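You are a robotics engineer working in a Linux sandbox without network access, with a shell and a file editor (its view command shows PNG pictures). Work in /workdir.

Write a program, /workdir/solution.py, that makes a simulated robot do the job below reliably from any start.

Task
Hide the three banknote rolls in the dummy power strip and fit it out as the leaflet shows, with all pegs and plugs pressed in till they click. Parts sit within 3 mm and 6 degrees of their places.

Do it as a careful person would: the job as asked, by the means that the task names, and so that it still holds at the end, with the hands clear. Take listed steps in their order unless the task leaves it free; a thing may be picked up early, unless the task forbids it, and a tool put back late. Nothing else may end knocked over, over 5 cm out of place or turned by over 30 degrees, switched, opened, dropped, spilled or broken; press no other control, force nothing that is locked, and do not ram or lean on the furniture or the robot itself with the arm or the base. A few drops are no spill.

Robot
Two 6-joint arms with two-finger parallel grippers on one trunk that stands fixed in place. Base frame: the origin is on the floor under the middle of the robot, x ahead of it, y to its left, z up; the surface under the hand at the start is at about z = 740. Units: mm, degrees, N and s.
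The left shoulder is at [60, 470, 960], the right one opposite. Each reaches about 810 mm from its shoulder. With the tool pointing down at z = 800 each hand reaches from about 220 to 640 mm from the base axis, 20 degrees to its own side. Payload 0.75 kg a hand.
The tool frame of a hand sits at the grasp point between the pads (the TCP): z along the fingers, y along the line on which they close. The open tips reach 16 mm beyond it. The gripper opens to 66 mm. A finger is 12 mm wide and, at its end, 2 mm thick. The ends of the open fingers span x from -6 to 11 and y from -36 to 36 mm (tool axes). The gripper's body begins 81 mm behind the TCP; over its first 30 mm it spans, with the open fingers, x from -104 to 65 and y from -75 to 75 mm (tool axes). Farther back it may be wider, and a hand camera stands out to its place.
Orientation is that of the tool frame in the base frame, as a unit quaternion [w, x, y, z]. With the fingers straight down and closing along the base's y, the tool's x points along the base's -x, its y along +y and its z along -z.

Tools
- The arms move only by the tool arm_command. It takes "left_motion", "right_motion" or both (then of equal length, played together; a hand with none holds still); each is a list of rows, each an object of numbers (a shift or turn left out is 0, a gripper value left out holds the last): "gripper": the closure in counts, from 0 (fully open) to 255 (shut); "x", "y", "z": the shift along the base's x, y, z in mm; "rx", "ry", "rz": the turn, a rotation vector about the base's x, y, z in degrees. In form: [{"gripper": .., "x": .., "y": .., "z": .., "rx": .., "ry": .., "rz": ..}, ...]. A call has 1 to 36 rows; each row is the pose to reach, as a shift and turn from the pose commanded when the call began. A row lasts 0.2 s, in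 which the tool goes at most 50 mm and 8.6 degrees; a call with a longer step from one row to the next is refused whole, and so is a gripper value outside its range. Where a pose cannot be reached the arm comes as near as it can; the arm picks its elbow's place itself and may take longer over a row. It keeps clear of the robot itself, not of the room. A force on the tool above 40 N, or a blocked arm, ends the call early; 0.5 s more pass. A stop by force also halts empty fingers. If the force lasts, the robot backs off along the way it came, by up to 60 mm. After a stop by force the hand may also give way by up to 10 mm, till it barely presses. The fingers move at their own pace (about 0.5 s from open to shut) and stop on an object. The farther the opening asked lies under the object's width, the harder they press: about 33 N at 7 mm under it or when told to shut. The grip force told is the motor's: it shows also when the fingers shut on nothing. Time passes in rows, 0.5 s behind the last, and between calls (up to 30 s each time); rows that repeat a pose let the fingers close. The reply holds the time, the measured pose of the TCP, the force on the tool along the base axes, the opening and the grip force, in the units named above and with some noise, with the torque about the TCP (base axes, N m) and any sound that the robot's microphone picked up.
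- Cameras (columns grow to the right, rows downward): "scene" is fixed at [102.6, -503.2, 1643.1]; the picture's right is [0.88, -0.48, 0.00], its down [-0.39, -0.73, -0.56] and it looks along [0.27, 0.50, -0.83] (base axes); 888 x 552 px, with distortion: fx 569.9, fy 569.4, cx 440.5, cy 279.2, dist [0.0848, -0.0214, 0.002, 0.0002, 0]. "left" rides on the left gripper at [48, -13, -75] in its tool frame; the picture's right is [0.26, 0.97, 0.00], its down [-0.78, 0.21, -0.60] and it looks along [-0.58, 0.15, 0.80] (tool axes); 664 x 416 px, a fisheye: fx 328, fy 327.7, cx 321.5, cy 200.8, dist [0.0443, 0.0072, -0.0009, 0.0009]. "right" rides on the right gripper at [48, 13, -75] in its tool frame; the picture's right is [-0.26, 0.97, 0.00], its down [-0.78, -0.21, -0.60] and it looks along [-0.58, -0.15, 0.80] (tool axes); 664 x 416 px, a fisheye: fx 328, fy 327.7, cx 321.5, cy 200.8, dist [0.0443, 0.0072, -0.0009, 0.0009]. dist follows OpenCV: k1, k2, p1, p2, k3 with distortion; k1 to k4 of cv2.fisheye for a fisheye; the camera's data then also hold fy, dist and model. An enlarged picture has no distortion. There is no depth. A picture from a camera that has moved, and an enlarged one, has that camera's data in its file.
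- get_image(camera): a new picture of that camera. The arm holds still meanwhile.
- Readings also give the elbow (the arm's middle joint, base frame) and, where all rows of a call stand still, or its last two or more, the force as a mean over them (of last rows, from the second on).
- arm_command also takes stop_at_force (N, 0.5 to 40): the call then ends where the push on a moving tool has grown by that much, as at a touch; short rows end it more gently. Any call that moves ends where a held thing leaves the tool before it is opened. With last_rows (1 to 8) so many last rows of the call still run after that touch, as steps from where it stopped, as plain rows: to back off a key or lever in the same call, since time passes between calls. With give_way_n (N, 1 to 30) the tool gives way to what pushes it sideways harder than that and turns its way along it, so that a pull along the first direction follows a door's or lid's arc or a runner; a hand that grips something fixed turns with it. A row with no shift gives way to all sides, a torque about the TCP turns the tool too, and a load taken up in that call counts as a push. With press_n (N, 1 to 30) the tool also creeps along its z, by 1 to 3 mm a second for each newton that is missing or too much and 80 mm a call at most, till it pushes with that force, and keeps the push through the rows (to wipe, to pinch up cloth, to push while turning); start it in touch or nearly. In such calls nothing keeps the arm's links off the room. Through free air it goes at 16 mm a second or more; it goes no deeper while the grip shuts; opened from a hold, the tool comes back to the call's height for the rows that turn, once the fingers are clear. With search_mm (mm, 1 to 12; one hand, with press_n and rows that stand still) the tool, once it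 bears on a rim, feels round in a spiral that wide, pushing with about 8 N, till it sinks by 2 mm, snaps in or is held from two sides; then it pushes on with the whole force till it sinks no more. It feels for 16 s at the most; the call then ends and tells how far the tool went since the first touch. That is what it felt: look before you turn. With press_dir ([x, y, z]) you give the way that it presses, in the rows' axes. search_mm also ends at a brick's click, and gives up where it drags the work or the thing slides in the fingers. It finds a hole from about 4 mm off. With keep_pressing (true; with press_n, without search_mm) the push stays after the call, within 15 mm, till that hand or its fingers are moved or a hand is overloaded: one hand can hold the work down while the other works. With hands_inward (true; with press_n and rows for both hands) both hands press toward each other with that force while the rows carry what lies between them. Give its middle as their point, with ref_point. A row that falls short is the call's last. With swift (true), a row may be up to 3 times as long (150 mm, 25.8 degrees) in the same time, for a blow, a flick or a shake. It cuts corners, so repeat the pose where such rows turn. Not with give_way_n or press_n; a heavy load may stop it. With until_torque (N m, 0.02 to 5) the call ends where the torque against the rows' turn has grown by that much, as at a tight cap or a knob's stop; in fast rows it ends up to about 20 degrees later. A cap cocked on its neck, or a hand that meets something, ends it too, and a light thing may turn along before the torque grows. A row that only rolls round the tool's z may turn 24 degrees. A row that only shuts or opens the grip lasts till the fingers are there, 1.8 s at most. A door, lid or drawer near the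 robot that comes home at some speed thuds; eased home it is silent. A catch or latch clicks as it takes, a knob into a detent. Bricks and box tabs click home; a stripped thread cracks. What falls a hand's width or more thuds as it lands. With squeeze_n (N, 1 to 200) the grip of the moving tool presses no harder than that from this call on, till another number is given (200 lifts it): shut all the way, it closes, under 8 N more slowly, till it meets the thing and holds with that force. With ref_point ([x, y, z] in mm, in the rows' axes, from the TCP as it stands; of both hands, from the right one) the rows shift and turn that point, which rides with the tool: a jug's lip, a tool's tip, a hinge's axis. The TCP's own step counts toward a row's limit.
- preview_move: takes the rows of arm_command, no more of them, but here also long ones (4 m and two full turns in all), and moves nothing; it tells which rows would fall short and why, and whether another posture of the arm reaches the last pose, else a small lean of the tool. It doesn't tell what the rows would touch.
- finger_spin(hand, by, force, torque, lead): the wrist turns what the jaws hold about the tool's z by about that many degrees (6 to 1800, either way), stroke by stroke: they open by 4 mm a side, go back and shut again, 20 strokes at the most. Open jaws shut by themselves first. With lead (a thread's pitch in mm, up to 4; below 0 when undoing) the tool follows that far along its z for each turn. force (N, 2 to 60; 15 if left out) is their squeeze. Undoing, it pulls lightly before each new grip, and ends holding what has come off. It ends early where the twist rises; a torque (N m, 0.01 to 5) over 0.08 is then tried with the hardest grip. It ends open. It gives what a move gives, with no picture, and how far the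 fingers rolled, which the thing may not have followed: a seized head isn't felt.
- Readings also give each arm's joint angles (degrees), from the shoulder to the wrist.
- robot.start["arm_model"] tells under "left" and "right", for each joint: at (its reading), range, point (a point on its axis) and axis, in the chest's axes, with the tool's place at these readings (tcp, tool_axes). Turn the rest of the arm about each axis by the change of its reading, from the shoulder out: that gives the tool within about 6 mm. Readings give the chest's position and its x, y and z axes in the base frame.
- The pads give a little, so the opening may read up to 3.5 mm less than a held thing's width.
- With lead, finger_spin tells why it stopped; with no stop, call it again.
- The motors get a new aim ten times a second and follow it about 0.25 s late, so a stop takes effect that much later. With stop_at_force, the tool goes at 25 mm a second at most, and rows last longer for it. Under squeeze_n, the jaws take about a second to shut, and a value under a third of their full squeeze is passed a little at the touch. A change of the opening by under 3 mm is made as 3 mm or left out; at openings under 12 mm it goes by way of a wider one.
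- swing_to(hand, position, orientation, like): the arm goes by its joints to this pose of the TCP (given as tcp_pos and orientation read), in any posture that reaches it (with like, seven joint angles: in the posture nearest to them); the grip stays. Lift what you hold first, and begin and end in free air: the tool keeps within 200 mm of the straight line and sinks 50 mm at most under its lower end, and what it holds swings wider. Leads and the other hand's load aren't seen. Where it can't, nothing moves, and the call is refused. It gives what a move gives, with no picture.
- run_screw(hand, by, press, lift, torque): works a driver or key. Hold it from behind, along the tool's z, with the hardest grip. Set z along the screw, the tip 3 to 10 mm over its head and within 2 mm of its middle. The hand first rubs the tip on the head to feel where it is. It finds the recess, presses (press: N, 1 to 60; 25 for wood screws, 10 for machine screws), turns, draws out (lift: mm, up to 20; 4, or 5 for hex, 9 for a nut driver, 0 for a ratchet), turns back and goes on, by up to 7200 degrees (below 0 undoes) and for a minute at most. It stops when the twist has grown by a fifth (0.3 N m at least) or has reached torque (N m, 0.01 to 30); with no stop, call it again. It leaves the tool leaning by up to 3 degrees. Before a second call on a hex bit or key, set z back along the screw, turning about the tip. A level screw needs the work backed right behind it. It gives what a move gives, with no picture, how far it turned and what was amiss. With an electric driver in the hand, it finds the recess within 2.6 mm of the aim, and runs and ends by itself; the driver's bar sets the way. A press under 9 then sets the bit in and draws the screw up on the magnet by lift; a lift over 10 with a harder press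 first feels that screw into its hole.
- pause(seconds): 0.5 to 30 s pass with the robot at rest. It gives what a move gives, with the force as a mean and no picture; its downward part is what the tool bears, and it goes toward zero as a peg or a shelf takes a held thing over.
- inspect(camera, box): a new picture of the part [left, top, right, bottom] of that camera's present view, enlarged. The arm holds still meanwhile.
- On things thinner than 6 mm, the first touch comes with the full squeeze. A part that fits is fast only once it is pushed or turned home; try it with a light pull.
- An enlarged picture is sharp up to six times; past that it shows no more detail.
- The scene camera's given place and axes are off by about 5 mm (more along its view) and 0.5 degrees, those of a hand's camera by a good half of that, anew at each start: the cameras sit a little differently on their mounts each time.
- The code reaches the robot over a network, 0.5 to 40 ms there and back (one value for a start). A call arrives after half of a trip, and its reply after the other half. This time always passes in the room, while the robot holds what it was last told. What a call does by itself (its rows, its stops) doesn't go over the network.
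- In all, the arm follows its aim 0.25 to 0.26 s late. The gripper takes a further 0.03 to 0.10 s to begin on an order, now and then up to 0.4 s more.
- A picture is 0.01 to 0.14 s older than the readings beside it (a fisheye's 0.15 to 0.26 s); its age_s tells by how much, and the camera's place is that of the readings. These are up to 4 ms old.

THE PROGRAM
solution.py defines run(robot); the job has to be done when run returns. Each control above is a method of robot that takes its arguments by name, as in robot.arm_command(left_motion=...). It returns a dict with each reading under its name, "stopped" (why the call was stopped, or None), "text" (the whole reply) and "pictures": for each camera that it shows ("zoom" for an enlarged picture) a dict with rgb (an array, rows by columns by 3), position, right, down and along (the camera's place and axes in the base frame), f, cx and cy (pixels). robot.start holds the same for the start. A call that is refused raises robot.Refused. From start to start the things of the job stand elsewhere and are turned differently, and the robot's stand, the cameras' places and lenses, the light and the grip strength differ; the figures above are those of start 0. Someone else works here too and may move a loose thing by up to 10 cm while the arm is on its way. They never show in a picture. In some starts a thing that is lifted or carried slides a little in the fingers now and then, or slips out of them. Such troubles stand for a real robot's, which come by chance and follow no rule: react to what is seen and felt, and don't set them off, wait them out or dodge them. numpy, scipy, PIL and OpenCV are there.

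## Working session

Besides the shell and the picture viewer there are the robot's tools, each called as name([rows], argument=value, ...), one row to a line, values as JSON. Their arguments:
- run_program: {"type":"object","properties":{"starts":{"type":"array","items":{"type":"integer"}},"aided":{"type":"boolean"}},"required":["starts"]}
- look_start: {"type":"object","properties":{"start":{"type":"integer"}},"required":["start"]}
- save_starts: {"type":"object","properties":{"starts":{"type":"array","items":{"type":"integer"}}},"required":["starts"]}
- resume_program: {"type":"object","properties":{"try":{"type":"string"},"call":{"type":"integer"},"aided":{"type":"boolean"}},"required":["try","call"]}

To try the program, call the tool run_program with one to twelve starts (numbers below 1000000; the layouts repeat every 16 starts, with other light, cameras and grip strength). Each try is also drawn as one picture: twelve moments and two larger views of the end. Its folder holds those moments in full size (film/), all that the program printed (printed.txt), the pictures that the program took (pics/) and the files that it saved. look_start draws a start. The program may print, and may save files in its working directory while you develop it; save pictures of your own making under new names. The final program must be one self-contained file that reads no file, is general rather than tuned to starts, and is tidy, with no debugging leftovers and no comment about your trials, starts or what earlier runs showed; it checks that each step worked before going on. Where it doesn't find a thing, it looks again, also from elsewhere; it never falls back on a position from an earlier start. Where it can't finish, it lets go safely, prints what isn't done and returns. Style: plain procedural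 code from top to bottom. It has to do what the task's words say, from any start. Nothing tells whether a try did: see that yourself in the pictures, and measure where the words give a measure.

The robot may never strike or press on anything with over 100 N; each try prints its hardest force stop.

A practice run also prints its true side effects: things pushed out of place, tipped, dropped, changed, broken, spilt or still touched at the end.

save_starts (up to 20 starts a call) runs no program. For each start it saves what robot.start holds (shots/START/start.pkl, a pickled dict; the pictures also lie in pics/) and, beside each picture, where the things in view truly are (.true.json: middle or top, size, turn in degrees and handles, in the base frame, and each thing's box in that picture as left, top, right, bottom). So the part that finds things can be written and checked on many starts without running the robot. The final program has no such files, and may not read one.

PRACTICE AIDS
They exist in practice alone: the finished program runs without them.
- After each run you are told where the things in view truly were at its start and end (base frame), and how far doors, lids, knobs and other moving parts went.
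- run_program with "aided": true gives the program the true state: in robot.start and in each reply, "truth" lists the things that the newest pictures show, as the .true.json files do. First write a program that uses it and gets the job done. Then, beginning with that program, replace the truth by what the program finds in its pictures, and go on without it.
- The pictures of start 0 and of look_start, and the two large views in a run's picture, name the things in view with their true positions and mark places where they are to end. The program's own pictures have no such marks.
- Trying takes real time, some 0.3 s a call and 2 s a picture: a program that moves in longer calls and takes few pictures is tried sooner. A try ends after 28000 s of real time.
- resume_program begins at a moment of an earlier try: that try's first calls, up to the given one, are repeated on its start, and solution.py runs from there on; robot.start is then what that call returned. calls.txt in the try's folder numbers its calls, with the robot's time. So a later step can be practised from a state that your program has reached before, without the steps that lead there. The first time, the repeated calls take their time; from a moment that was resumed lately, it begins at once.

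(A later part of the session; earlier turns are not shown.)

View /workdir/dev/v.png

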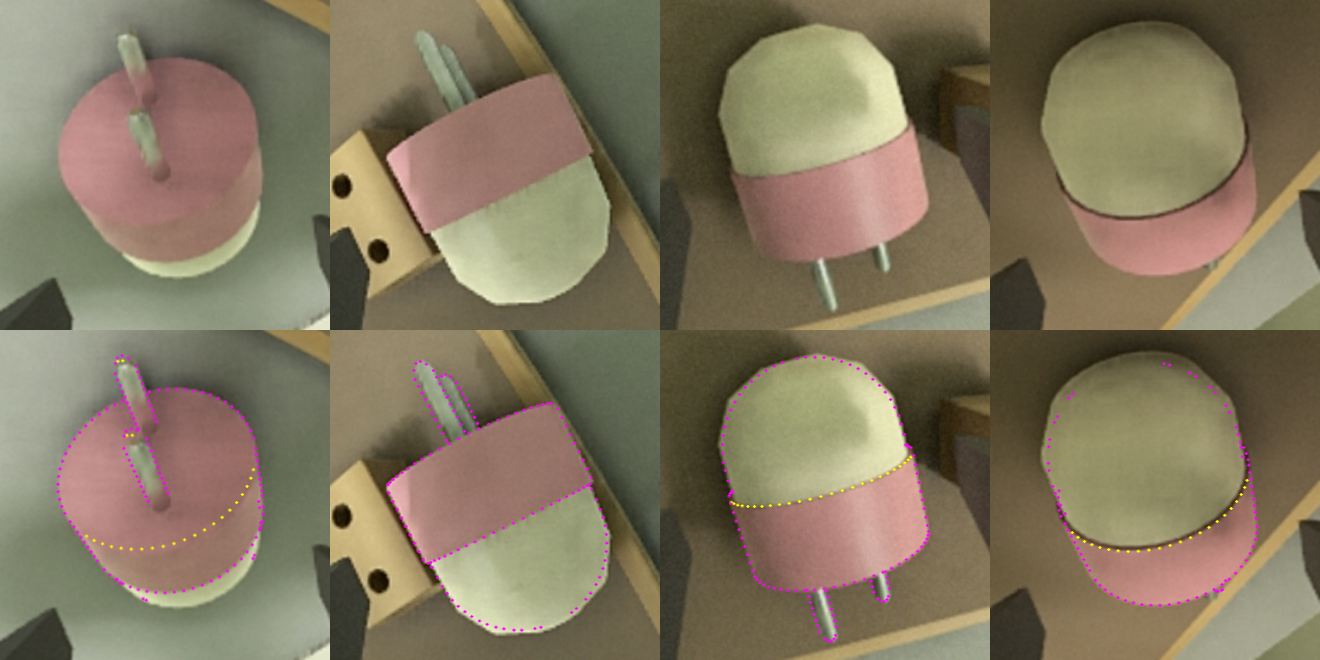

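```bash
cd /workdir; ls; wc -l src/*; cat dev/mk.sh; cat dev/ed.py; cat src/a_geometry.py src/b_parts.py
```

```text
__pycache__
dev
old
pics
runs
shots
solution.py
src
start0
   200 src/a_geometry.py
   251 src/b_parts.py
   217 src/c_vision.py
    85 src/d_kinematics.py
   301 src/e_arms.py
   159 src/f_look.py
   142 src/g_space.py
   355 src/h_find.py
   203 src/i_plan.py
   328 src/j_handle.py
   205 src/k_job.py
  2446 total
#!/bin/bash
cd /workdir; cat src/[a-y]_*.py dev/tap.py dev/${2:-e3}.py > solution.py; echo "LAST = '${1:-stick}'" >> solution.py; python -m py_compile solution.py
def sub(f,a,b,n=1):
    f='/workdir/'+f; s=open(f).read(); assert a in s,(f,a); open(f,'w').write(s.replace(a,b) if n==0 else s.replace(a,b,n))
def cut(f,a,b,new):
    f='/workdir/'+f; s=open(f).read(); i=s.index(a); j=s.index(b,i) if b else len(s); open(f,'w').write(s[:i]+new+s[j:])
import itertools
import time

import cv2
import numpy as np
from scipy.spatial import ConvexHull
from scipy.spatial.transform import Rotation

# ---------------------------------------------------------------- frames
# Lengths are in mm and angles in degrees. A pose is a 4 x 4 matrix; a step is a shift and a rotation vector.

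EX, EY, EZ = np.eye(3)
RANDOM = np.random.default_rng(1)


def frame(rot=np.eye(3), pos=(0, 0, 0)):
    pose = np.eye(4)
    pose[:3, :3] = rot
    pose[:3, 3] = pos
    return pose


def shift(*pos):
    return frame(pos=np.hstack(pos))


def turn(axis, degrees):
    return frame(cv2.Rodrigues(np.radians(degrees) * np.asarray(axis, float))[0])


def inverse(pose):
    rot = pose[:3, :3].T
    return frame(rot, -rot @ pose[:3, 3])


def apply(pose, points):
    return np.asarray(points, float) @ pose[:3, :3].T + pose[:3, 3]


def length(vectors):
    return np.sqrt(np.sum(np.square(vectors), -1))


def unit(vectors):
    return vectors / np.maximum(length(vectors), 1e-9)[..., None]


def motion(pivot, step):
    """The rigid motion that turns about the pivot and then shifts."""
    return shift(pivot + step[:3]) @ turn(step[3:], 1) @ shift(-pivot)


def nudged(pose, step):
    return motion(pose[:3, 3], step) @ pose


def step_between(start, end):
    rot = Rotation.from_matrix(end[:3, :3] @ start[:3, :3].T)
    return np.r_[end[:3, 3] - start[:3, 3], rot.as_rotvec(degrees=True)]


def distance(a, b):
    """How far two poses are apart, in mm and in degrees."""
    return length(step_between(a, b).reshape(2, 3))


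def spread(*sigmas):
    """A step's covariance from six standard deviations, or from one for its shift and one for its turn."""
    return np.diag(np.repeat(sigmas, 6 // len(sigmas)) ** 2.0)


# ---------------------------------------------------------------- shapes
# A shape has convex solids, which hide and collide, and samples of its edges, of its turned outlines
# and of its coloured faces, which are compared with pictures. A body is a shape with a pose.

# Mean and spread of log(red / green), log(blue / green) and log(brightness), each less that of the board.
TINTS = {'board': (0, -0.01, -0.05, 0.03, 0.06, 0.35), 'wood': (0.05, -0.22, 0.15, 0.04, 0.09, 0.5),
         'grey': (-0.17, 0.15, 0.42, 0.03, 0.06, 0.28), 'white': (-0.13, 0.08, 0.7, 0.03, 0.08, 0.27),
         'black': (-0.15, 0.14, -0.5, 0.05, 0.07, 0.3), 'red': (0.8, -0.02, -0.15, 0.2, 0.1, 0.3),
         'yellow': (0.05, -0.95, 0.15, 0.07, 0.2, 0.3), 'green': (-0.74, -0.3, -0.1, 0.13, 0.08, 0.3),
         'blue': (-0.6, 0.61, 0, 0.08, 0.09, 0.25), 'note': (-0.39, 0.37, 0.35, 0.09, 0.09, 0.27),
         'pink': (0.22, 0.23, 0.38, 0.06, 0.07, 0.28), 'teal': (-0.82, 0.17, 0.12, 0.17, 0.07, 0.33),
         'purple': (0.18, 0.62, -0.12, 0.06, 0.15, 0.3)}
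COLOURS = list(TINTS)


def new_shape():
    return {'corners': [], 'planes': [], 'edges': [], 'outlines': [], 'faces': []}


def finished(shape):
    sizes = {'corners': (24, 3), 'planes': (14, 4), 'edges': (14,), 'outlines': (7,), 'faces': (8,)}
    return {key: np.array(shape[key], float).reshape((-1,) + size) for key, size in sizes.items()}


def fractions(span, pitch):
    count = max(1, int(span / pitch + 0.43))
    return (np.arange(count) + 0.5) / count


def grid(*axes):
    return np.array(list(itertools.product(*axes)), float)


def add_solid(shape, corners):
    planes = ConvexHull(corners).equations
    repeated = np.tril(planes[:, :3] @ planes[:, :3].T > 0.99999, -1).any(1)
    shape['corners'].append(np.resize(corners, (24, 3)))
    shape['planes'].append(np.resize(planes[~repeated], (14, 4)))


def add_block(shape, low, high):
    add_solid(shape, grid(*zip(low, high)))


def add_edge(shape, start, end, normal_a, normal_b, radius=0.0, pitch=2.5):
    """A straight edge between two faces, rounded with the radius."""
    start, end = np.array(start, float), np.array(end, float)
    span = length(end - start)
    for t in fractions(span, pitch):
        shape['edges'].append(np.r_[start + t * (end - start), (end - start) / span, normal_a, normal_b, radius, pitch])


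def add_patch(shape, low, high, normal, colour, pitch=4.0):
    for point in grid(*[a + (b - a) * fractions(abs(b - a), pitch) for a, b in zip(low, high)]):
        shape['faces'].append(np.r_[point, normal, COLOURS.index(colour), pitch ** 2])


def add_box_edges(shape, low, high, radius=0.0, pitch=2.5, without=None):
    """A box's edges; `without` is the z side (-1 or 1) whose edges do not show."""
    middle, half, axes = np.add(low, high) / 2, np.subtract(high, low) / 2 - radius, np.eye(3)
    for along, sign_a, sign_b in itertools.product(range(3), (-1, 1), (-1, 1)):
        a, b = sign_a * axes[(along + 1) % 3], sign_b * axes[(along + 2) % 3]
        if a[2] + b[2] != without:
            centre, reach = middle + (a + b) * half, axes[along] * half
            add_edge(shape, centre - reach, centre + reach, a, b, radius, pitch)


def add_box(shape, low, high, colour, radius=0.0, pitch=2.5, without=None):
    add_block(shape, np.add(low, 0.3 * radius), np.subtract(high, 0.3 * radius))
    add_box_edges(shape, low, high, radius, pitch, without)
    middle, half = np.add(low, high) / 2, np.subtract(high, low) / 2
    for normal in np.vstack([np.eye(3), -np.eye(3)]):
        if normal[2] != without:
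            centre, reach = middle + normal * half, (1 - np.abs(normal)) * (half - radius / 2)
            add_patch(shape, centre - reach, centre + reach, normal, colour, 2 * pitch)


def add_opening(shape, x, y, half_x, half_y, z, pitch=3.0):
    """The rim of a rectangular pocket in a level face."""
    for side in (-1, 1):
        add_edge(shape, (x + side * half_x, y - half_y, z), (x + side * half_x, y + half_y, z), EZ, -side * EX, 0, pitch)
        add_edge(shape, (x - half_x, y + side * half_y, z), (x + half_x, y + side * half_y, z), EZ, -side * EY, 0, pitch)


def add_ring(shape, x, y, z, radius, up=1, hole=False, pitch=2.0, rounding=0.0, weight=1):
    """The level rim of a cylinder or of a hole; in a comparison it counts as often as its weight."""
    for angle in 2 * np.pi * fractions(2 * np.pi * radius, pitch):
        radial = np.array([np.cos(angle), np.sin(angle), 0])
        shape['edges'].append(np.r_[np.array([x, y, z - up * rounding]) + (radius - rounding) * radial, np.cross(EZ, radial),
                                    up * EZ, up * EZ if hole else radial, rounding, weight * pitch])


def add_turned(shape, x, y, profile, colour, pitch=2.0):
    """A surface of revolution about an upright axis, from (z, radius) pairs going upward."""
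    for (z0, r0), (z1, r1) in zip(profile, profile[1:]):
        span = np.hypot(z1 - z0, r1 - r0)
        out, up = (z1 - z0) / span, (r0 - r1) / span
        add_solid(shape, np.array([(x + r * np.cos(a), y + r * np.sin(a), z)
                                   for z, r in ((z0, r0), (z1, r1)) for a in np.arange(12) * np.pi / 6]))
        for t in fractions(span, pitch):
            shape['outlines'].append([x, y, z0 + t * (z1 - z0), r0 + t * (r1 - r0), out, up, pitch])
        for t in fractions(span, 2 * pitch):
            radius = r0 + t * (r1 - r0)
            angles = 2 * np.pi * fractions(max(2 * np.pi * radius, 16 * pitch), 2 * pitch)
            for c, s in zip(np.cos(angles), np.sin(angles)):
                shape['faces'].append([x + radius * c, y + radius * s, z0 + t * (z1 - z0), out * c, out * s, up,
                                       COLOURS.index(colour), 4 * np.pi * radius * pitch / len(angles)])


def solids_of(bodies):
    """The corners and the planes of all solids of the bodies."""
    return (np.concatenate([apply(pose, shape['corners']) for shape, pose in bodies]),
            np.concatenate([shape['planes'] @ inverse(pose) for shape, pose in bodies]))


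def hidden(points, eye, bodies):
    """Which points have a solid between them and the eye."""
    corners, planes = solids_of(bodies)
    centres = corners.mean(1)
    radii = length(corners - centres[:, None]).max(1)
    ways = points - eye
    along = unit(ways) @ (centres - eye).T
    i, j = np.nonzero((length(centres - eye) ** 2 - along ** 2 < radii ** 2) & (along - radii < length(ways)[:, None]))
    slopes = (planes[j, :, :3] @ ways[i, :, None])[..., 0] + 1e-9
    crossings = -(planes @ np.r_[eye, 1])[j] / slopes
    enter, leave = np.where(slopes < 0, crossings, 0).max(1), np.where(slopes > 0, crossings, 1).min(1)
    blocked = np.zeros(len(points), bool)
    blocked[i[np.maximum(enter, 0) < np.minimum(leave, 1)]] = True
    return blocked


# ---------------------------------------------------------------- the things of the job
# All places are given in the board's frame, which lies on the board's surface under the middle of the
# strip's base, with y along the strip toward its dark end.

PITCH = 54.0
PEG_HOLE = 148.1
BASE_TOP = 30.0
TABLE = -8.0
PLUG_HOLDERS = [(x, y) for x in (30, -65) for y in (-240, -325)]
PEG_HOLDERS = [(-170, -240), (-170, -300)]
STICK_HOLDER = (-170, -365, 13)
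ROLL_HOLDERS = [(x, 245) for x in (40, -20, -80)]
ROLL_CRADLES = [(0, 82), (0, 0), (0, -82)]


def add_cradle(shape, x, y, floor, colour):
    for end in (-1, 1):
        for centre, half in (((0, 35), (5.7, 1.2)), ((-13.2, 21.6), (1.2, 1.2)), ((13.2, 21.6), (1.2, 1.2))):
            middle = np.array([x + centre[0], y + end * centre[1]])
            add_box(shape, np.r_[middle - half, floor], np.r_[middle + half, floor + 11], colour, 0, 3, without=-1)


def board_shape():
    shape = new_shape()
    add_block(shape, (-234.5, -419.4, TABLE), (84.2, 419.4, 0))
    add_box_edges(shape, (-234.5, -419.4, TABLE), (84.2, 419.4, 0), 0, 6, without=-1)
    add_opening(shape, -75.1, 0, 154.2, 414.3, 0, 6)
    add_patch(shape, (-222, -407, 0), (72, 407, 0), EZ, 'board', 20)
    add_box_edges(shape, (-29, -162, 0), (29, 162, BASE_TOP), 0, 4, without=-1)
    add_opening(shape, 0, 0, 26.6, 134.2, BASE_TOP, 4)
    add_block(shape, (-29, -162, 0), (29, 162, 4))
    for side in (-1, 1):
        add_block(shape, (26.6 * side, -162, 0), (29 * side, 162, BASE_TOP))
        add_block(shape, (-29, 134.2 * side, 0), (29, 162 * side, BASE_TOP))
        add_ring(shape, 0, PEG_HOLE * side, BASE_TOP, 3.4, hole=True)
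        add_edge(shape, (29 * side, -138, 0), (29 * side, 138, 0), side * EX, -EZ, 0, 4)
    for x, y in PLUG_HOLDERS:
        add_box(shape, (x - 13, y - 18, 0), (x + 13, y + 18, 20), 'wood', 0.4, 4)
        for side in (-1, 1):
            add_ring(shape, x, y + 9.5 * side, 20, 3, hole=True)
    for x, y in PEG_HOLDERS:
        add_box(shape, (x - 11, y - 11, 0), (x + 11, y + 11, 35), 'wood', 0.4, 4)
        add_ring(shape, x, y, 35, 3.8, hole=True)
    for holder, cradle in zip(ROLL_HOLDERS, ROLL_CRADLES):
        add_cradle(shape, *holder, 0, 'wood')
        add_cradle(shape, *cradle, 4, 'white')
    x, y, z = STICK_HOLDER
    add_box(shape, (x - 9, y - 13, 0), (x + 9, y + 13, z), 'wood', 0.4, 4)
    return finished(shape)


def add_grid(shape, half, bottom, top, colour):
    """The rails, ribs and pierced ends round a row of five square openings."""
    borders = [-162] + [k * PITCH + side * half for k in range(-2, 3) for side in (-1, 1)] + [162]
    for y0, y1 in zip(borders[::2], borders[1::2]):
        add_block(shape, (-29, y0, bottom), (29, y1, top))
        add_patch(shape, (-24, y0 + 2, top), (24, y1 - 2, top), EZ, colour, 10)
    for k in range(-2, 3):
        add_opening(shape, 0, k * PITCH, half, half, top, 4)
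    for side in (-1, 1):
        add_block(shape, (side * half, -162, bottom), (side * 29, 162, top))
        add_patch(shape, (side * half, -160, top), (side * 29, 160, top), EZ, colour, 10)
        add_ring(shape, 0, side * PEG_HOLE, top, 3.7, hole=True)


def deck_shape():
    shape = new_shape()
    add_box_edges(shape, (-29, -162, 4.3), (29, 162, 16), 0, 4)
    add_block(shape, (-26, -133, 0), (26, 133, 5))
    add_block(shape, (-29, -162, 5), (29, 162, 9.6))
    add_grid(shape, 21.6, 9.6, 16, 'grey')
    return finished(shape)


def face_frame_shape():
    shape = new_shape()
    add_box_edges(shape, (-29, -162, 0), (29, 162, 12), 0, 4)
    add_grid(shape, 19.2, 0, 12, 'white')
    return finished(shape)


def insert_shape(colour):
    shape = new_shape()
    add_box(shape, (-21, -21, 0), (21, 21, 6), colour, 0.5)
    add_box(shape, (-18.5, -18.5, 6), (18.5, 18.5, 23.5), colour, 0.3, without=-1)
    if colour == 'black':
        add_box(shape, (-12, -8, 22.5), (12, 8, 28), 'red', 1, without=-1)
    else:
        for side in (-1, 1):
            add_ring(shape, 0, 9.5 * side, 23.5, 2.55, hole=True, pitch=0.8, weight=2.5)
    return finished(shape)


def roll_shape():
    shape = new_shape()
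    add_turned(shape, 0, 0, [(-32.3, 10), (-31.3, 11), (31.3, 11), (32.3, 10)], 'note')
    for side in (-1, 1):
        add_ring(shape, 0, 0, 32.2 * side, 10.4, side)
    return finished(shape)


def peg_shape():
    shape = new_shape()
    add_turned(shape, 0, 0, [(-34.1, 1), (-30.7, 2.9), (0, 2.9)], 'black', 1.5)
    add_turned(shape, 0, 0, [(0, 9), (9.1, 9), (11, 7.5)], 'black', 1.5)
    add_ring(shape, 0, 0, -34.1, 1, -1, pitch=1)
    add_ring(shape, 0, 0, -31.9, 2.9, -1, pitch=1, rounding=1.6)
    add_ring(shape, 0, 0, 0, 8.9, -1)
    add_ring(shape, 0, 0, 10, 9, rounding=1.6)
    add_ring(shape, 0, 0, 11, 7.5)
    add_patch(shape, (-5, -5, 11), (5, 5, 11), EZ, 'black')
    return finished(shape)


def plug_shape(name):
    shape = new_shape()
    for side in (-1, 1):
        add_turned(shape, 0, 9.5 * side, [(-19, 0.8), (-17, 2), (0, 2)], 'grey', 1.5)
        add_ring(shape, 0, 9.5 * side, -19, 0.8, -1, pitch=1)
    if name == 'charger':
        add_box(shape, (-13, -18, 0), (13, 18, 42), 'white', 0.7)
        add_opening(shape, 0, 0, 2.75, 6.4, 42, 1.5)
    elif name == 'adaptor':
        add_box(shape, (-16, -21, 0), (16, 21, 48), 'black', 3)
    elif name == 'repeller':
        add_box(shape, (-19.7, -19.7, 0), (19.7, 19.7, 29.7), 'teal', 4)
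    else:
        dome = [(23 + 19 * np.sin(a), 19 * np.cos(a)) for a in np.radians(np.arange(0, 89, 11))]
        add_turned(shape, 0, 0, [(0, 20), (18, 20)], 'pink')
        add_turned(shape, 0, 0, [(18, 19)] + dome, 'white')
        add_ring(shape, 0, 0, 0, 20, -1)
        add_ring(shape, 0, 0, 18, 20)
        add_patch(shape, (-13, -13, 0), (13, 13, 0), -EZ, 'pink', 6)
    return finished(shape)


def stick_shape():
    shape = new_shape()
    add_box(shape, (-2.25, -6, -11), (2.25, 6, 0), 'grey', 0, 1.5, without=1)
    add_box(shape, (-4.5, -8.5, 0), (4.5, 8.5, 22), 'purple', 1, 2)
    add_box(shape, (-4.5, -8.5, 22), (4.5, 8.5, 46), 'white', 2.5, 2)
    return finished(shape)


def leaflet_shape():
    shape = new_shape()
    add_block(shape, (0, -210, 0), (3, 210, 297))
    add_box_edges(shape, (0, -210, 0), (3, 210, 297), 0, 8)
    return finished(shape)


def block_shape(*blocks):
    shape = new_shape()
    for low, high in blocks:
        add_block(shape, low, high)
    return finished(shape)


def finger_shape(side):
    """A finger in the tool's frame, with its inner face at y = 0."""
    sections = [(16, -0.8, 9.4, 0, 2.5), (-10, -11, 15, 2, 16.5), (-40, -22, 23, 5, 27), (-66, -26, 26, 5, 28)]
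    shape = new_shape()
    for pair in zip(sections, sections[1:]):
        add_solid(shape, np.vstack([grid((x0, x1), (side * y0, side * y1), [z]) for z, x0, x1, y0, y1 in pair]))
    return finished(shape)


def finger_lines(width):
    """The edges of the fingers that their own camera sees as outlines."""
    shape = new_shape()
    for side in (-1, 1):
        for start, end, outward in (((8.3, 0, 16), (0.4, 0, 16), (0, -1, 0)), ((9.7, 3.3, 14), (14.7, 12.6, -10), (1, 1, 0)),
                                    ((-1.3, 0.2, 14), (-16.8, 4.5, -29), (0, -1, 0))):
            start, end = (np.add(point, (0, width / 2, 0)) * (1, side, 1) for point in (start, end))
            sight = unit(start - (48, 0, -75))
            normal = unit(np.cross(end - start, sight))
            normal *= np.sign(normal @ np.multiply(outward, (1, side, 1)))
            add_edge(shape, start, end, unit(normal - sight), unit(normal + sight), 0, 1.5)
    return finished(shape)


BOARD = (board_shape(), frame())
LEAFLET = leaflet_shape()
STAND = block_shape(((-240, -595, 790), (174, 595, 835)), ((-260, -70, 835), (-110, 70, 1600)))
WALL = block_shape(((-800, 630, TABLE), (500, 700, 900)))
BASE = block_shape(((-31, -164, 0), (31, 164, BASE_TOP + 1)))
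PINCH = np.array([4.3, 0, 12])
FINGERS = {side: finger_shape(side) for side in (-1, 1)}
PALM = block_shape(((-38, -75, -104), (31, 75, -66)), ((-114, -36, -133), (-30, 36, -93)),
                   ((-30, -30, -225), (30, 30, -104)))
LENS = block_shape(((31, -25, -112), (67, 25, -69)))
LINK = block_shape(((-30, -32, -40), (330, 32, 40)))


def new_part(name, shape, colours, rests, sites, folds, seat, under, depth, drop=0.0, clicks=False, homes=()):
    """Rests are (tilt, roll) pairs, sites are (height, line of the jaws, width, extra depth) and folds count its symmetry.

    The seat is its final pose, in the frame of the part under it or else in the board's. It goes in by the depth
    and may be let go of from as high as the drop. Homes are poses in which it is worth looking for first.
    """
    faces = shape['faces']
    middle = np.average(faces[:, :3], 0, faces[:, 7]) * EZ
    points = np.vstack([shape['corners'].reshape(-1, 3), faces[:, :3]])
    rests = [turn(EY, tilt) @ turn(EZ, roll) @ shift(-middle) for tilt, roll in rests]
    return {'name': name, 'shape': shape, 'colours': [COLOURS.index(colour) for colour in colours], 'middle': middle,
            'points': points[ConvexHull(points).vertices], 'radius': length(points - middle).max(),
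            'rests': [shift(0, 0, -apply(rest, points)[:, 2].min()) @ rest for rest in rests], 'sites': sites,
            'twins': np.array([turn(EZ, 360 * k / folds) for k in range(folds)]), 'seat': seat, 'under': under,
            'depth': depth, 'drop': drop, 'clicks': clicks, 'homes': list(homes),
            'round': name == 'night light', 'square': name.endswith(('switch', 'socket', 'repeller')),
            'pose': None, 'last': None, 'via': None, 'doubt': None,
            'seated': False, 'pressed': 0, 'clicked': False, 'setbacks': 0}


def box_sites(heights, across_x, across_y, tall=None):
    """Sites across the sides at these heights, and from end to end where the height is given."""
    ends = [(tall / 2, EZ, tall, 0), (tall / 2, -EZ, tall, 0)] if tall else []
    return [(z, line, width, 0) for z in heights for line, width in ((EX, across_x), (EY, across_y))] + ends


def new_parts():
    parts, lying = [], [(90, 0), (90, 90)]
    for k, (cradle, holder) in enumerate(zip(ROLL_CRADLES, ROLL_HOLDERS)):
        parts.append(new_part('roll %d' % (k + 1), roll_shape(), ['note'], [(90, 0), (0, 0)],
                              [(z, EY, 22, 0) for z in (0, 10, -10, 20, -20)], 36, shift(cradle, 15) @ turn(EX, 90), None, 11, 18,
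                              homes=[shift(holder, 11) @ turn(EX, 90)]))
    parts.append(new_part('deck', deck_shape(), ['grey'], [(0, 0)], [], 2, shift(0, 0, BASE_TOP - 4.3), None, 4.3,
                          homes=[shift(-93, 0, 0)]))
    for k, colour in enumerate(('black', 'red', 'yellow', 'green', 'blue')):
        parts.append(new_part(colour + ' socket' if k else 'switch', insert_shape(colour), [colour] + ['red'] * (k == 0),
                              [(0, 0), (180, 0), (98, 0), (98, 90)], box_sites([17, 20], 37, 37) + box_sites([4], 42, 42, 23.5), 2,
                              shift(0, (2 - k) * PITCH, 9.6), 'deck', 6.4, 2))
    parts.append(new_part('frame', face_frame_shape(), ['white'], [(0, 0)], [], 2, shift(0, 0, 16), 'deck', 17.1,
                          homes=[shift(-185, 0, 0)]))
    peg_sites = [(5.5, EY, 18, 0), (7, EY, 18, 0), (5.5, EY, 18, 2.5), (-10, EY, 5.8, 3.2), (-22, EY, 5.8, 3.2), (-22, EY, 5.8, 1)]
    for side, name in ((1, 'left peg'), (-1, 'right peg')):
        parts.append(new_part(name, peg_shape(), ['black'], [(90, 0), (78, 0), (180, 0)], peg_sites, 36,
                              shift(0, side * PEG_HOLE, 12), 'frame', 34.1, 1, True, [shift(holder, 35) for holder in PEG_HOLDERS]))
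    round_sites = [(z, turn(EZ, heading)[:3, 0], width, 0) for z, width in ((10, 40), (23, 38)) for heading in range(0, 180, 15)]
    for name, colour, rests, sites, socket in (
            ('charger', 'white', lying + [(180, 0)], box_sites([12, 23, 33], 26, 36, 42), 'red'),
            ('adaptor', 'black', lying + [(180, 0)], box_sites([14, 27, 38], 32, 42, 48), 'yellow'),
            ('night light', 'pink', [(93, roll) for roll in range(0, 180, 30)] + [(45, 0), (61, 90)], round_sites, 'green'),
            ('repeller', 'teal', lying + [(180, 0), (45, 0), (61, 90)], box_sites([12, 20], 40, 40, 30), 'blue')):
        parts.append(new_part(name, plug_shape(name), [colour], rests, sites, 2, shift(0, 0, 23.5), socket + ' socket', 19, 1,
                              True, [shift(holder, 20) for holder in PLUG_HOLDERS]))
    parts.append(new_part('stick', stick_shape(), ['purple'], lying, box_sites([10, 18, 27, 36], 9, 17), 2, shift(0, 0, 42),
                          'charger', 11, 1, True, [shift(STICK_HOLDER)]))
    return {part['name']: part for part in parts}
```

```bash
cd /workdir; cat src/c_vision.py
```

```text
# ---------------------------------------------------------------- cameras and edge fitting


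def new_view(picture):
    u, _, vt = np.linalg.svd(np.array([picture['right'], picture['down'], picture['along']], float).T)
    return {'pose': frame(u @ vt, picture['position']), 'rgb': np.asarray(picture['rgb'], np.float32),
            'focal': np.array([picture['f'], picture.get('fy', picture['f'])], float),
            'centre': np.array([picture['cx'], picture['cy']], float),
            'model': picture.get('model'), 'dist': picture.get('dist'), 'screens': []}


def distorted(view, xy):
    r2 = xy[..., :1] ** 2 + xy[..., 1:] ** 2
    k = view['dist']
    if view['model'] == 'fisheye':
        r = np.sqrt(r2) + 1e-9
        t = np.arctan(r)
        return xy * (t / r * np.polyval([k[3], k[2], k[1], k[0], 1], t * t))
    if view['model'] == 'radial':
        r2 = np.minimum(r2, 2.0)
        tangential = 2 * xy[..., :1] * xy[..., 1:] * [k[2], k[3]] + (r2 + 2 * xy ** 2) * [k[3], k[2]]
        return xy * np.polyval([k[4], k[1], k[0], 1], r2) + tangential
    return xy


def project(view, points):
    local = apply(inverse(view['pose']), points)
    return distorted(view, local[..., :2] / np.maximum(local[..., 2:], 1.0)) * view['focal'] + view['centre']


def pixels_per_mm(view, points):
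    return view['focal'][0] / length(points - view['pose'][:3, 3])


def in_picture(view, points):
    pixels = project(view, points)
    ahead = unit(points - view['pose'][:3, 3]) @ view['pose'][:3, 2] > 0.45
    return ahead & np.all((pixels > 3) & (pixels < np.array(view['rgb'].shape[1::-1]) - 4), -1)


def sample(image, pixels):
    flat = np.asarray(pixels, np.float32).reshape(-1, 2)
    padded = np.resize(flat, (len(flat) // 2048 + 1, 2048, 2))
    values = cv2.remap(image, padded, None, cv2.INTER_LINEAR, borderMode=cv2.BORDER_REPLICATE)
    return values.reshape((-1,) + image.shape[2:])[:len(flat)].reshape(pixels.shape[:-1] + image.shape[2:])


def contour(shape, pose, eye):
    """The edge samples that face the eye, as rows of point, outward normal, length and outline flag."""
    eye = apply(inverse(pose), eye)
    edges = shape['edges']
    sight = unit(eye - edges[:, :3])
    face_a, face_b = np.sum(edges[:, 6:9] * sight, 1), np.sum(edges[:, 9:12] * sight, 1)
    bisector = unit(edges[:, 6:9] + edges[:, 9:12])
    normal = np.cross(edges[:, 3:6], sight)
    seen_length = length(normal)
    normal = unit(normal) * np.where(np.sum(normal * bisector, 1) < 0, -1, 1)[:, None]
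    outline = np.minimum(face_a, face_b) <= 0
    facing = (seen_length > 0.25) & np.where(outline, np.maximum(face_a, face_b) > 0.03,
                                             (np.minimum(face_a, face_b) > 0.15) & (edges[:, 12] < 1.6))
    points = edges[:, :3] + edges[:, 12:13] * np.where(outline[:, None], normal, bisector)
    rows = [np.c_[points, normal, seen_length * edges[:, 13], outline][facing]]
    turned = shape['outlines']
    sight = eye - turned[:, :3]
    cosine = (turned[:, 3] - turned[:, 5] * sight[:, 2] / turned[:, 4]) / (length(sight[:, :2]) + 1e-6)
    for side in (-1, 1) if len(turned) else ():
        angle = np.arctan2(sight[:, 1], sight[:, 0]) + side * np.arccos(cosine.clip(-1, 1))
        radial = np.c_[np.cos(angle), np.sin(angle), 0 * angle]
        rows.append(np.c_[turned[:, :3] + turned[:, 3:4] * radial, turned[:, 4:5] * radial + turned[:, 5:6] * EZ,
                          turned[:, 6] * length(unit(sight)[:, :2]), np.ones(len(turned))][np.abs(cosine) < 0.98])
    return moved_samples(pose, np.vstack(rows))


def moved_samples(pose, rows):
    return np.c_[apply(pose, rows[:, :3]), rows[:, 3:6] @ pose[:3, :3].T, rows[:, 6:]]


def visible_edges(view, bodies, screens):
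    eye = view['pose'][:3, 3]
    edges = np.vstack([contour(shape, pose, eye) for shape, pose in bodies])
    edges = edges[in_picture(view, edges[:, :3])]
    lifted = edges[:, :3] + 0.5 * edges[:, 3:6] * edges[:, 7:8] + unit(eye - edges[:, :3])
    return edges[~hidden(lifted, eye, bodies + screens + view['screens'])]


def visible_faces(view, bodies, screens):
    """The face samples in view, as rows of point, normal, colour and area seen."""
    eye = view['pose'][:3, 3]
    faces = np.vstack([moved_samples(pose, shape['faces']) for shape, pose in bodies])
    sight = unit(eye - faces[:, :3])
    facing = np.sum(sight * faces[:, 3:6], 1)
    faces[:, 7] *= facing
    keep = (facing > 0.12) & in_picture(view, faces[:, :3])
    return faces[keep][~hidden((faces[:, :3] + 1.5 * sight)[keep], eye, bodies + screens + view['screens'])]


def edge_pixels(view, edges):
    """Where the edge samples fall in the picture, and the direction across them there."""
    pixels = project(view, edges[:, :3])
    return pixels, unit(project(view, edges[:, :3] + 0.1 * edges[:, 3:6]) - pixels)


def find_edges(view, pixels, across, reach):
    """For each sample, the offset (pixels, across the edge) of the best step in the picture, and its weight."""
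    stride = max(0.7, reach / 10)
    offsets = stride * np.arange(-int(reach / stride) - 3, int(reach / stride) + 4)
    line = pixels[:, None] + offsets[:, None] * across[:, None]
    along = across[:, None, ::-1] * [1, -1]
    profile = sum(sample(view['rgb'], line + t * along) for t in (-1.8, -0.6, 0.6, 1.8)) / 4
    change = length(profile[:, 3:] + profile[:, 2:-1] - profile[:, 1:-2] - profile[:, :-3]) / 2
    contrast = change / (profile.mean((1, 2))[:, None] + 16)
    offsets = (offsets[1:-2] + offsets[2:-1]) / 2
    peaks = (change[:, 1:-1] >= change[:, :-2]) & (change[:, 1:-1] > change[:, 2:])
    merit = peaks * np.tanh(contrast[:, 1:-1] / 0.4) * np.exp(-(offsets[1:-1] / reach) ** 2)
    best, rows = np.argmax(merit, 1) + 1, np.arange(len(pixels))
    before, peak, after = (change[rows, best + d] for d in (-1, 0, 1))
    between = np.clip(0.5 * (before - after) / np.minimum(before - 2 * peak + after, -1e-6), -1, 1)
    weight = np.clip((contrast[rows, best] - 0.04) / 0.2, 0, 1) * (merit[rows, best - 1] > 0)
    return offsets[best] + stride * between, weight


def pixel_slopes(view, points, pivot):
    """Pixel motion of the points per mm of shift and per degree of turn about the pivot."""
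    per_mm = np.moveaxis(project(view, points + 0.01 * np.eye(3)[:, None]) - project(view, points), 0, -1) / 0.01
    return np.concatenate([per_mm, np.radians(np.cross((points - pivot)[:, None], per_mm))], -1)


def edge_distances(view):
    """For eight directions, each pixel's distance from the nearest edge that runs that way."""
    if 'distances' not in view:
        smooth = cv2.GaussianBlur(np.log(view['rgb'] + 16), (0, 0), 0.9)
        dx, dy = cv2.Sobel(smooth, -1, 1, 0), cv2.Sobel(smooth, -1, 0, 1)
        xx, yy, xy = np.sum(dx * dx, 2), np.sum(dy * dy, 2), np.sum(dx * dy, 2)
        angle, strength = 0.5 * np.arctan2(2 * xy, xx - yy), 500 * np.sqrt(xx + yy)
        ridge = cv2.Canny((strength * np.cos(angle)).astype(np.int16), (strength * np.sin(angle)).astype(np.int16),
                          110, 220, L2gradient=True) > 0
        view['distances'] = np.stack([
            cv2.distanceTransform((~(ridge & (np.abs(np.cos(angle - k * np.pi / 8)) > 0.93))).astype(np.uint8),
                                  cv2.DIST_L2, 3) for k in range(8)]).clip(0, 200)
    return view['distances']


def cells(image, pixels):
    """Row and column indices of the pixels, kept inside the image."""
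    column, row = np.moveaxis(np.rint(pixels).astype(np.int32), -1, 0)
    return row.clip(0, image.shape[0] - 1), column.clip(0, image.shape[1] - 1)


def on_edges(view, pixels, across, blur):
    """How well (0 to 1) each pixel lies on an edge of its own direction."""
    bins = np.round(np.arctan2(across[:, 1], across[:, 0]) * 8 / np.pi).astype(int) % 8
    return 1 / (1 + (edge_distances(view)[(bins,) + cells(view['rgb'], pixels)] / blur) ** 2)


def thinned(rows, count):
    return rows[np.unique(np.linspace(0, len(rows) - 1, count).astype(int))] if len(rows) > count else rows


def search_step(sights, pivot, covariance):
    """The step, within the covariance, that lays the edge samples of each (view, edges) on its picture's edges."""
    sights = [(view, thinned(edges, 240)) for view, edges in sights]
    root = np.linalg.cholesky(covariance + 1e-9 * np.eye(6))
    scales = [np.median(length(length(pixel_slopes(view, edges[:, :3], pivot) @ root))) for view, edges in sights]
    if max(scales) < 2.5:
        return np.zeros(6)
    count = int(np.clip(60 * max(scales), 300, 2500))
    tries, scatter = np.vstack([np.zeros(6), 1.2 * RANDOM.normal(size=(count, 6))]), 0.5
    while True:
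        steps = tries @ root.T
        rots = np.swapaxes(Rotation.from_rotvec(steps[:, 3:], degrees=True).as_matrix(), 1, 2)
        score = -0.003 * np.sum(tries ** 2, 1)
        for (view, edges), scale in zip(sights, scales):
            pixels = project(view, (edges[:, :3] - pivot) @ rots + (pivot + steps[:, None, :3]))
            agreement = on_edges(view, pixels, edge_pixels(view, edges)[1], max(1.2, 0.5 * scatter * scale))
            score += agreement.sum(1) / sum(len(rows) for _, rows in sights)
        best = np.argsort(-score)[:max(8, int(60 * scatter))]
        if scatter * max(scales) <= 3:
            return steps[best[0]]
        scatter *= 0.62
        parents = tries[best]
        tries = np.vstack([parents, parents[RANDOM.integers(len(parents), size=count // 2)]
                           + scatter * RANDOM.normal(size=(count // 2, 6))])


def fit(views, bodies, screens, pivot, covariance):
    """Fit the bodies, as one rigid group that may move about the pivot within the covariance, to the views.

    Returns the step, the information that the pictures gave about it, the number of edge samples in view
    and the share of them that matched.
    """
    step, information, matched = np.zeros(6), np.zeros((6, 6)), np.zeros(0)
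    firmness = np.linalg.inv(covariance + 1e-9 * np.eye(6))
    for reaches in ((), (5, 3.5), (2.5, 2, 2)):
        move = motion(pivot, step)
        moved = [(shape, move @ pose) for shape, pose in bodies]
        sights = [(view, moved_samples(inverse(move), visible_edges(view, moved, screens))) for view in views]
        sights = [(view, thinned(edges, 1500)) for view, edges in sights if len(edges) > 5]
        if not sights:
            return np.zeros(6), np.zeros((6, 6)), 0, 0.0
        if not reaches:
            step = search_step(sights, pivot, covariance)
        for reach in reaches:
            information, pull, matched = np.zeros((6, 6)), -firmness @ step, []
            for view, edges in sights:
                edges = moved_samples(motion(pivot, step), edges)
                pixels, across = edge_pixels(view, edges)
                offset, weight = find_edges(view, pixels, across, reach)
                slopes = np.einsum('ni,nij->nj', across, pixel_slopes(view, edges[:, :3], pivot + step[:3]))
                noise = np.hypot(0.5, 0.2 * pixels_per_mm(view, edges[:, :3]))
                matched.extend((np.abs(offset) < 1.8 * noise) & (weight > 0.1))
                weight = weight / (1 + (offset / np.maximum(0.35 * reach, noise)) ** 2) ** 2 / (2 * noise) ** 2
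                information += slopes.T @ (slopes * weight[:, None])
                pull += slopes.T @ (offset * weight)
            step = step + np.linalg.solve(information + firmness, pull)
    return step, information, len(matched), np.mean(matched)
```

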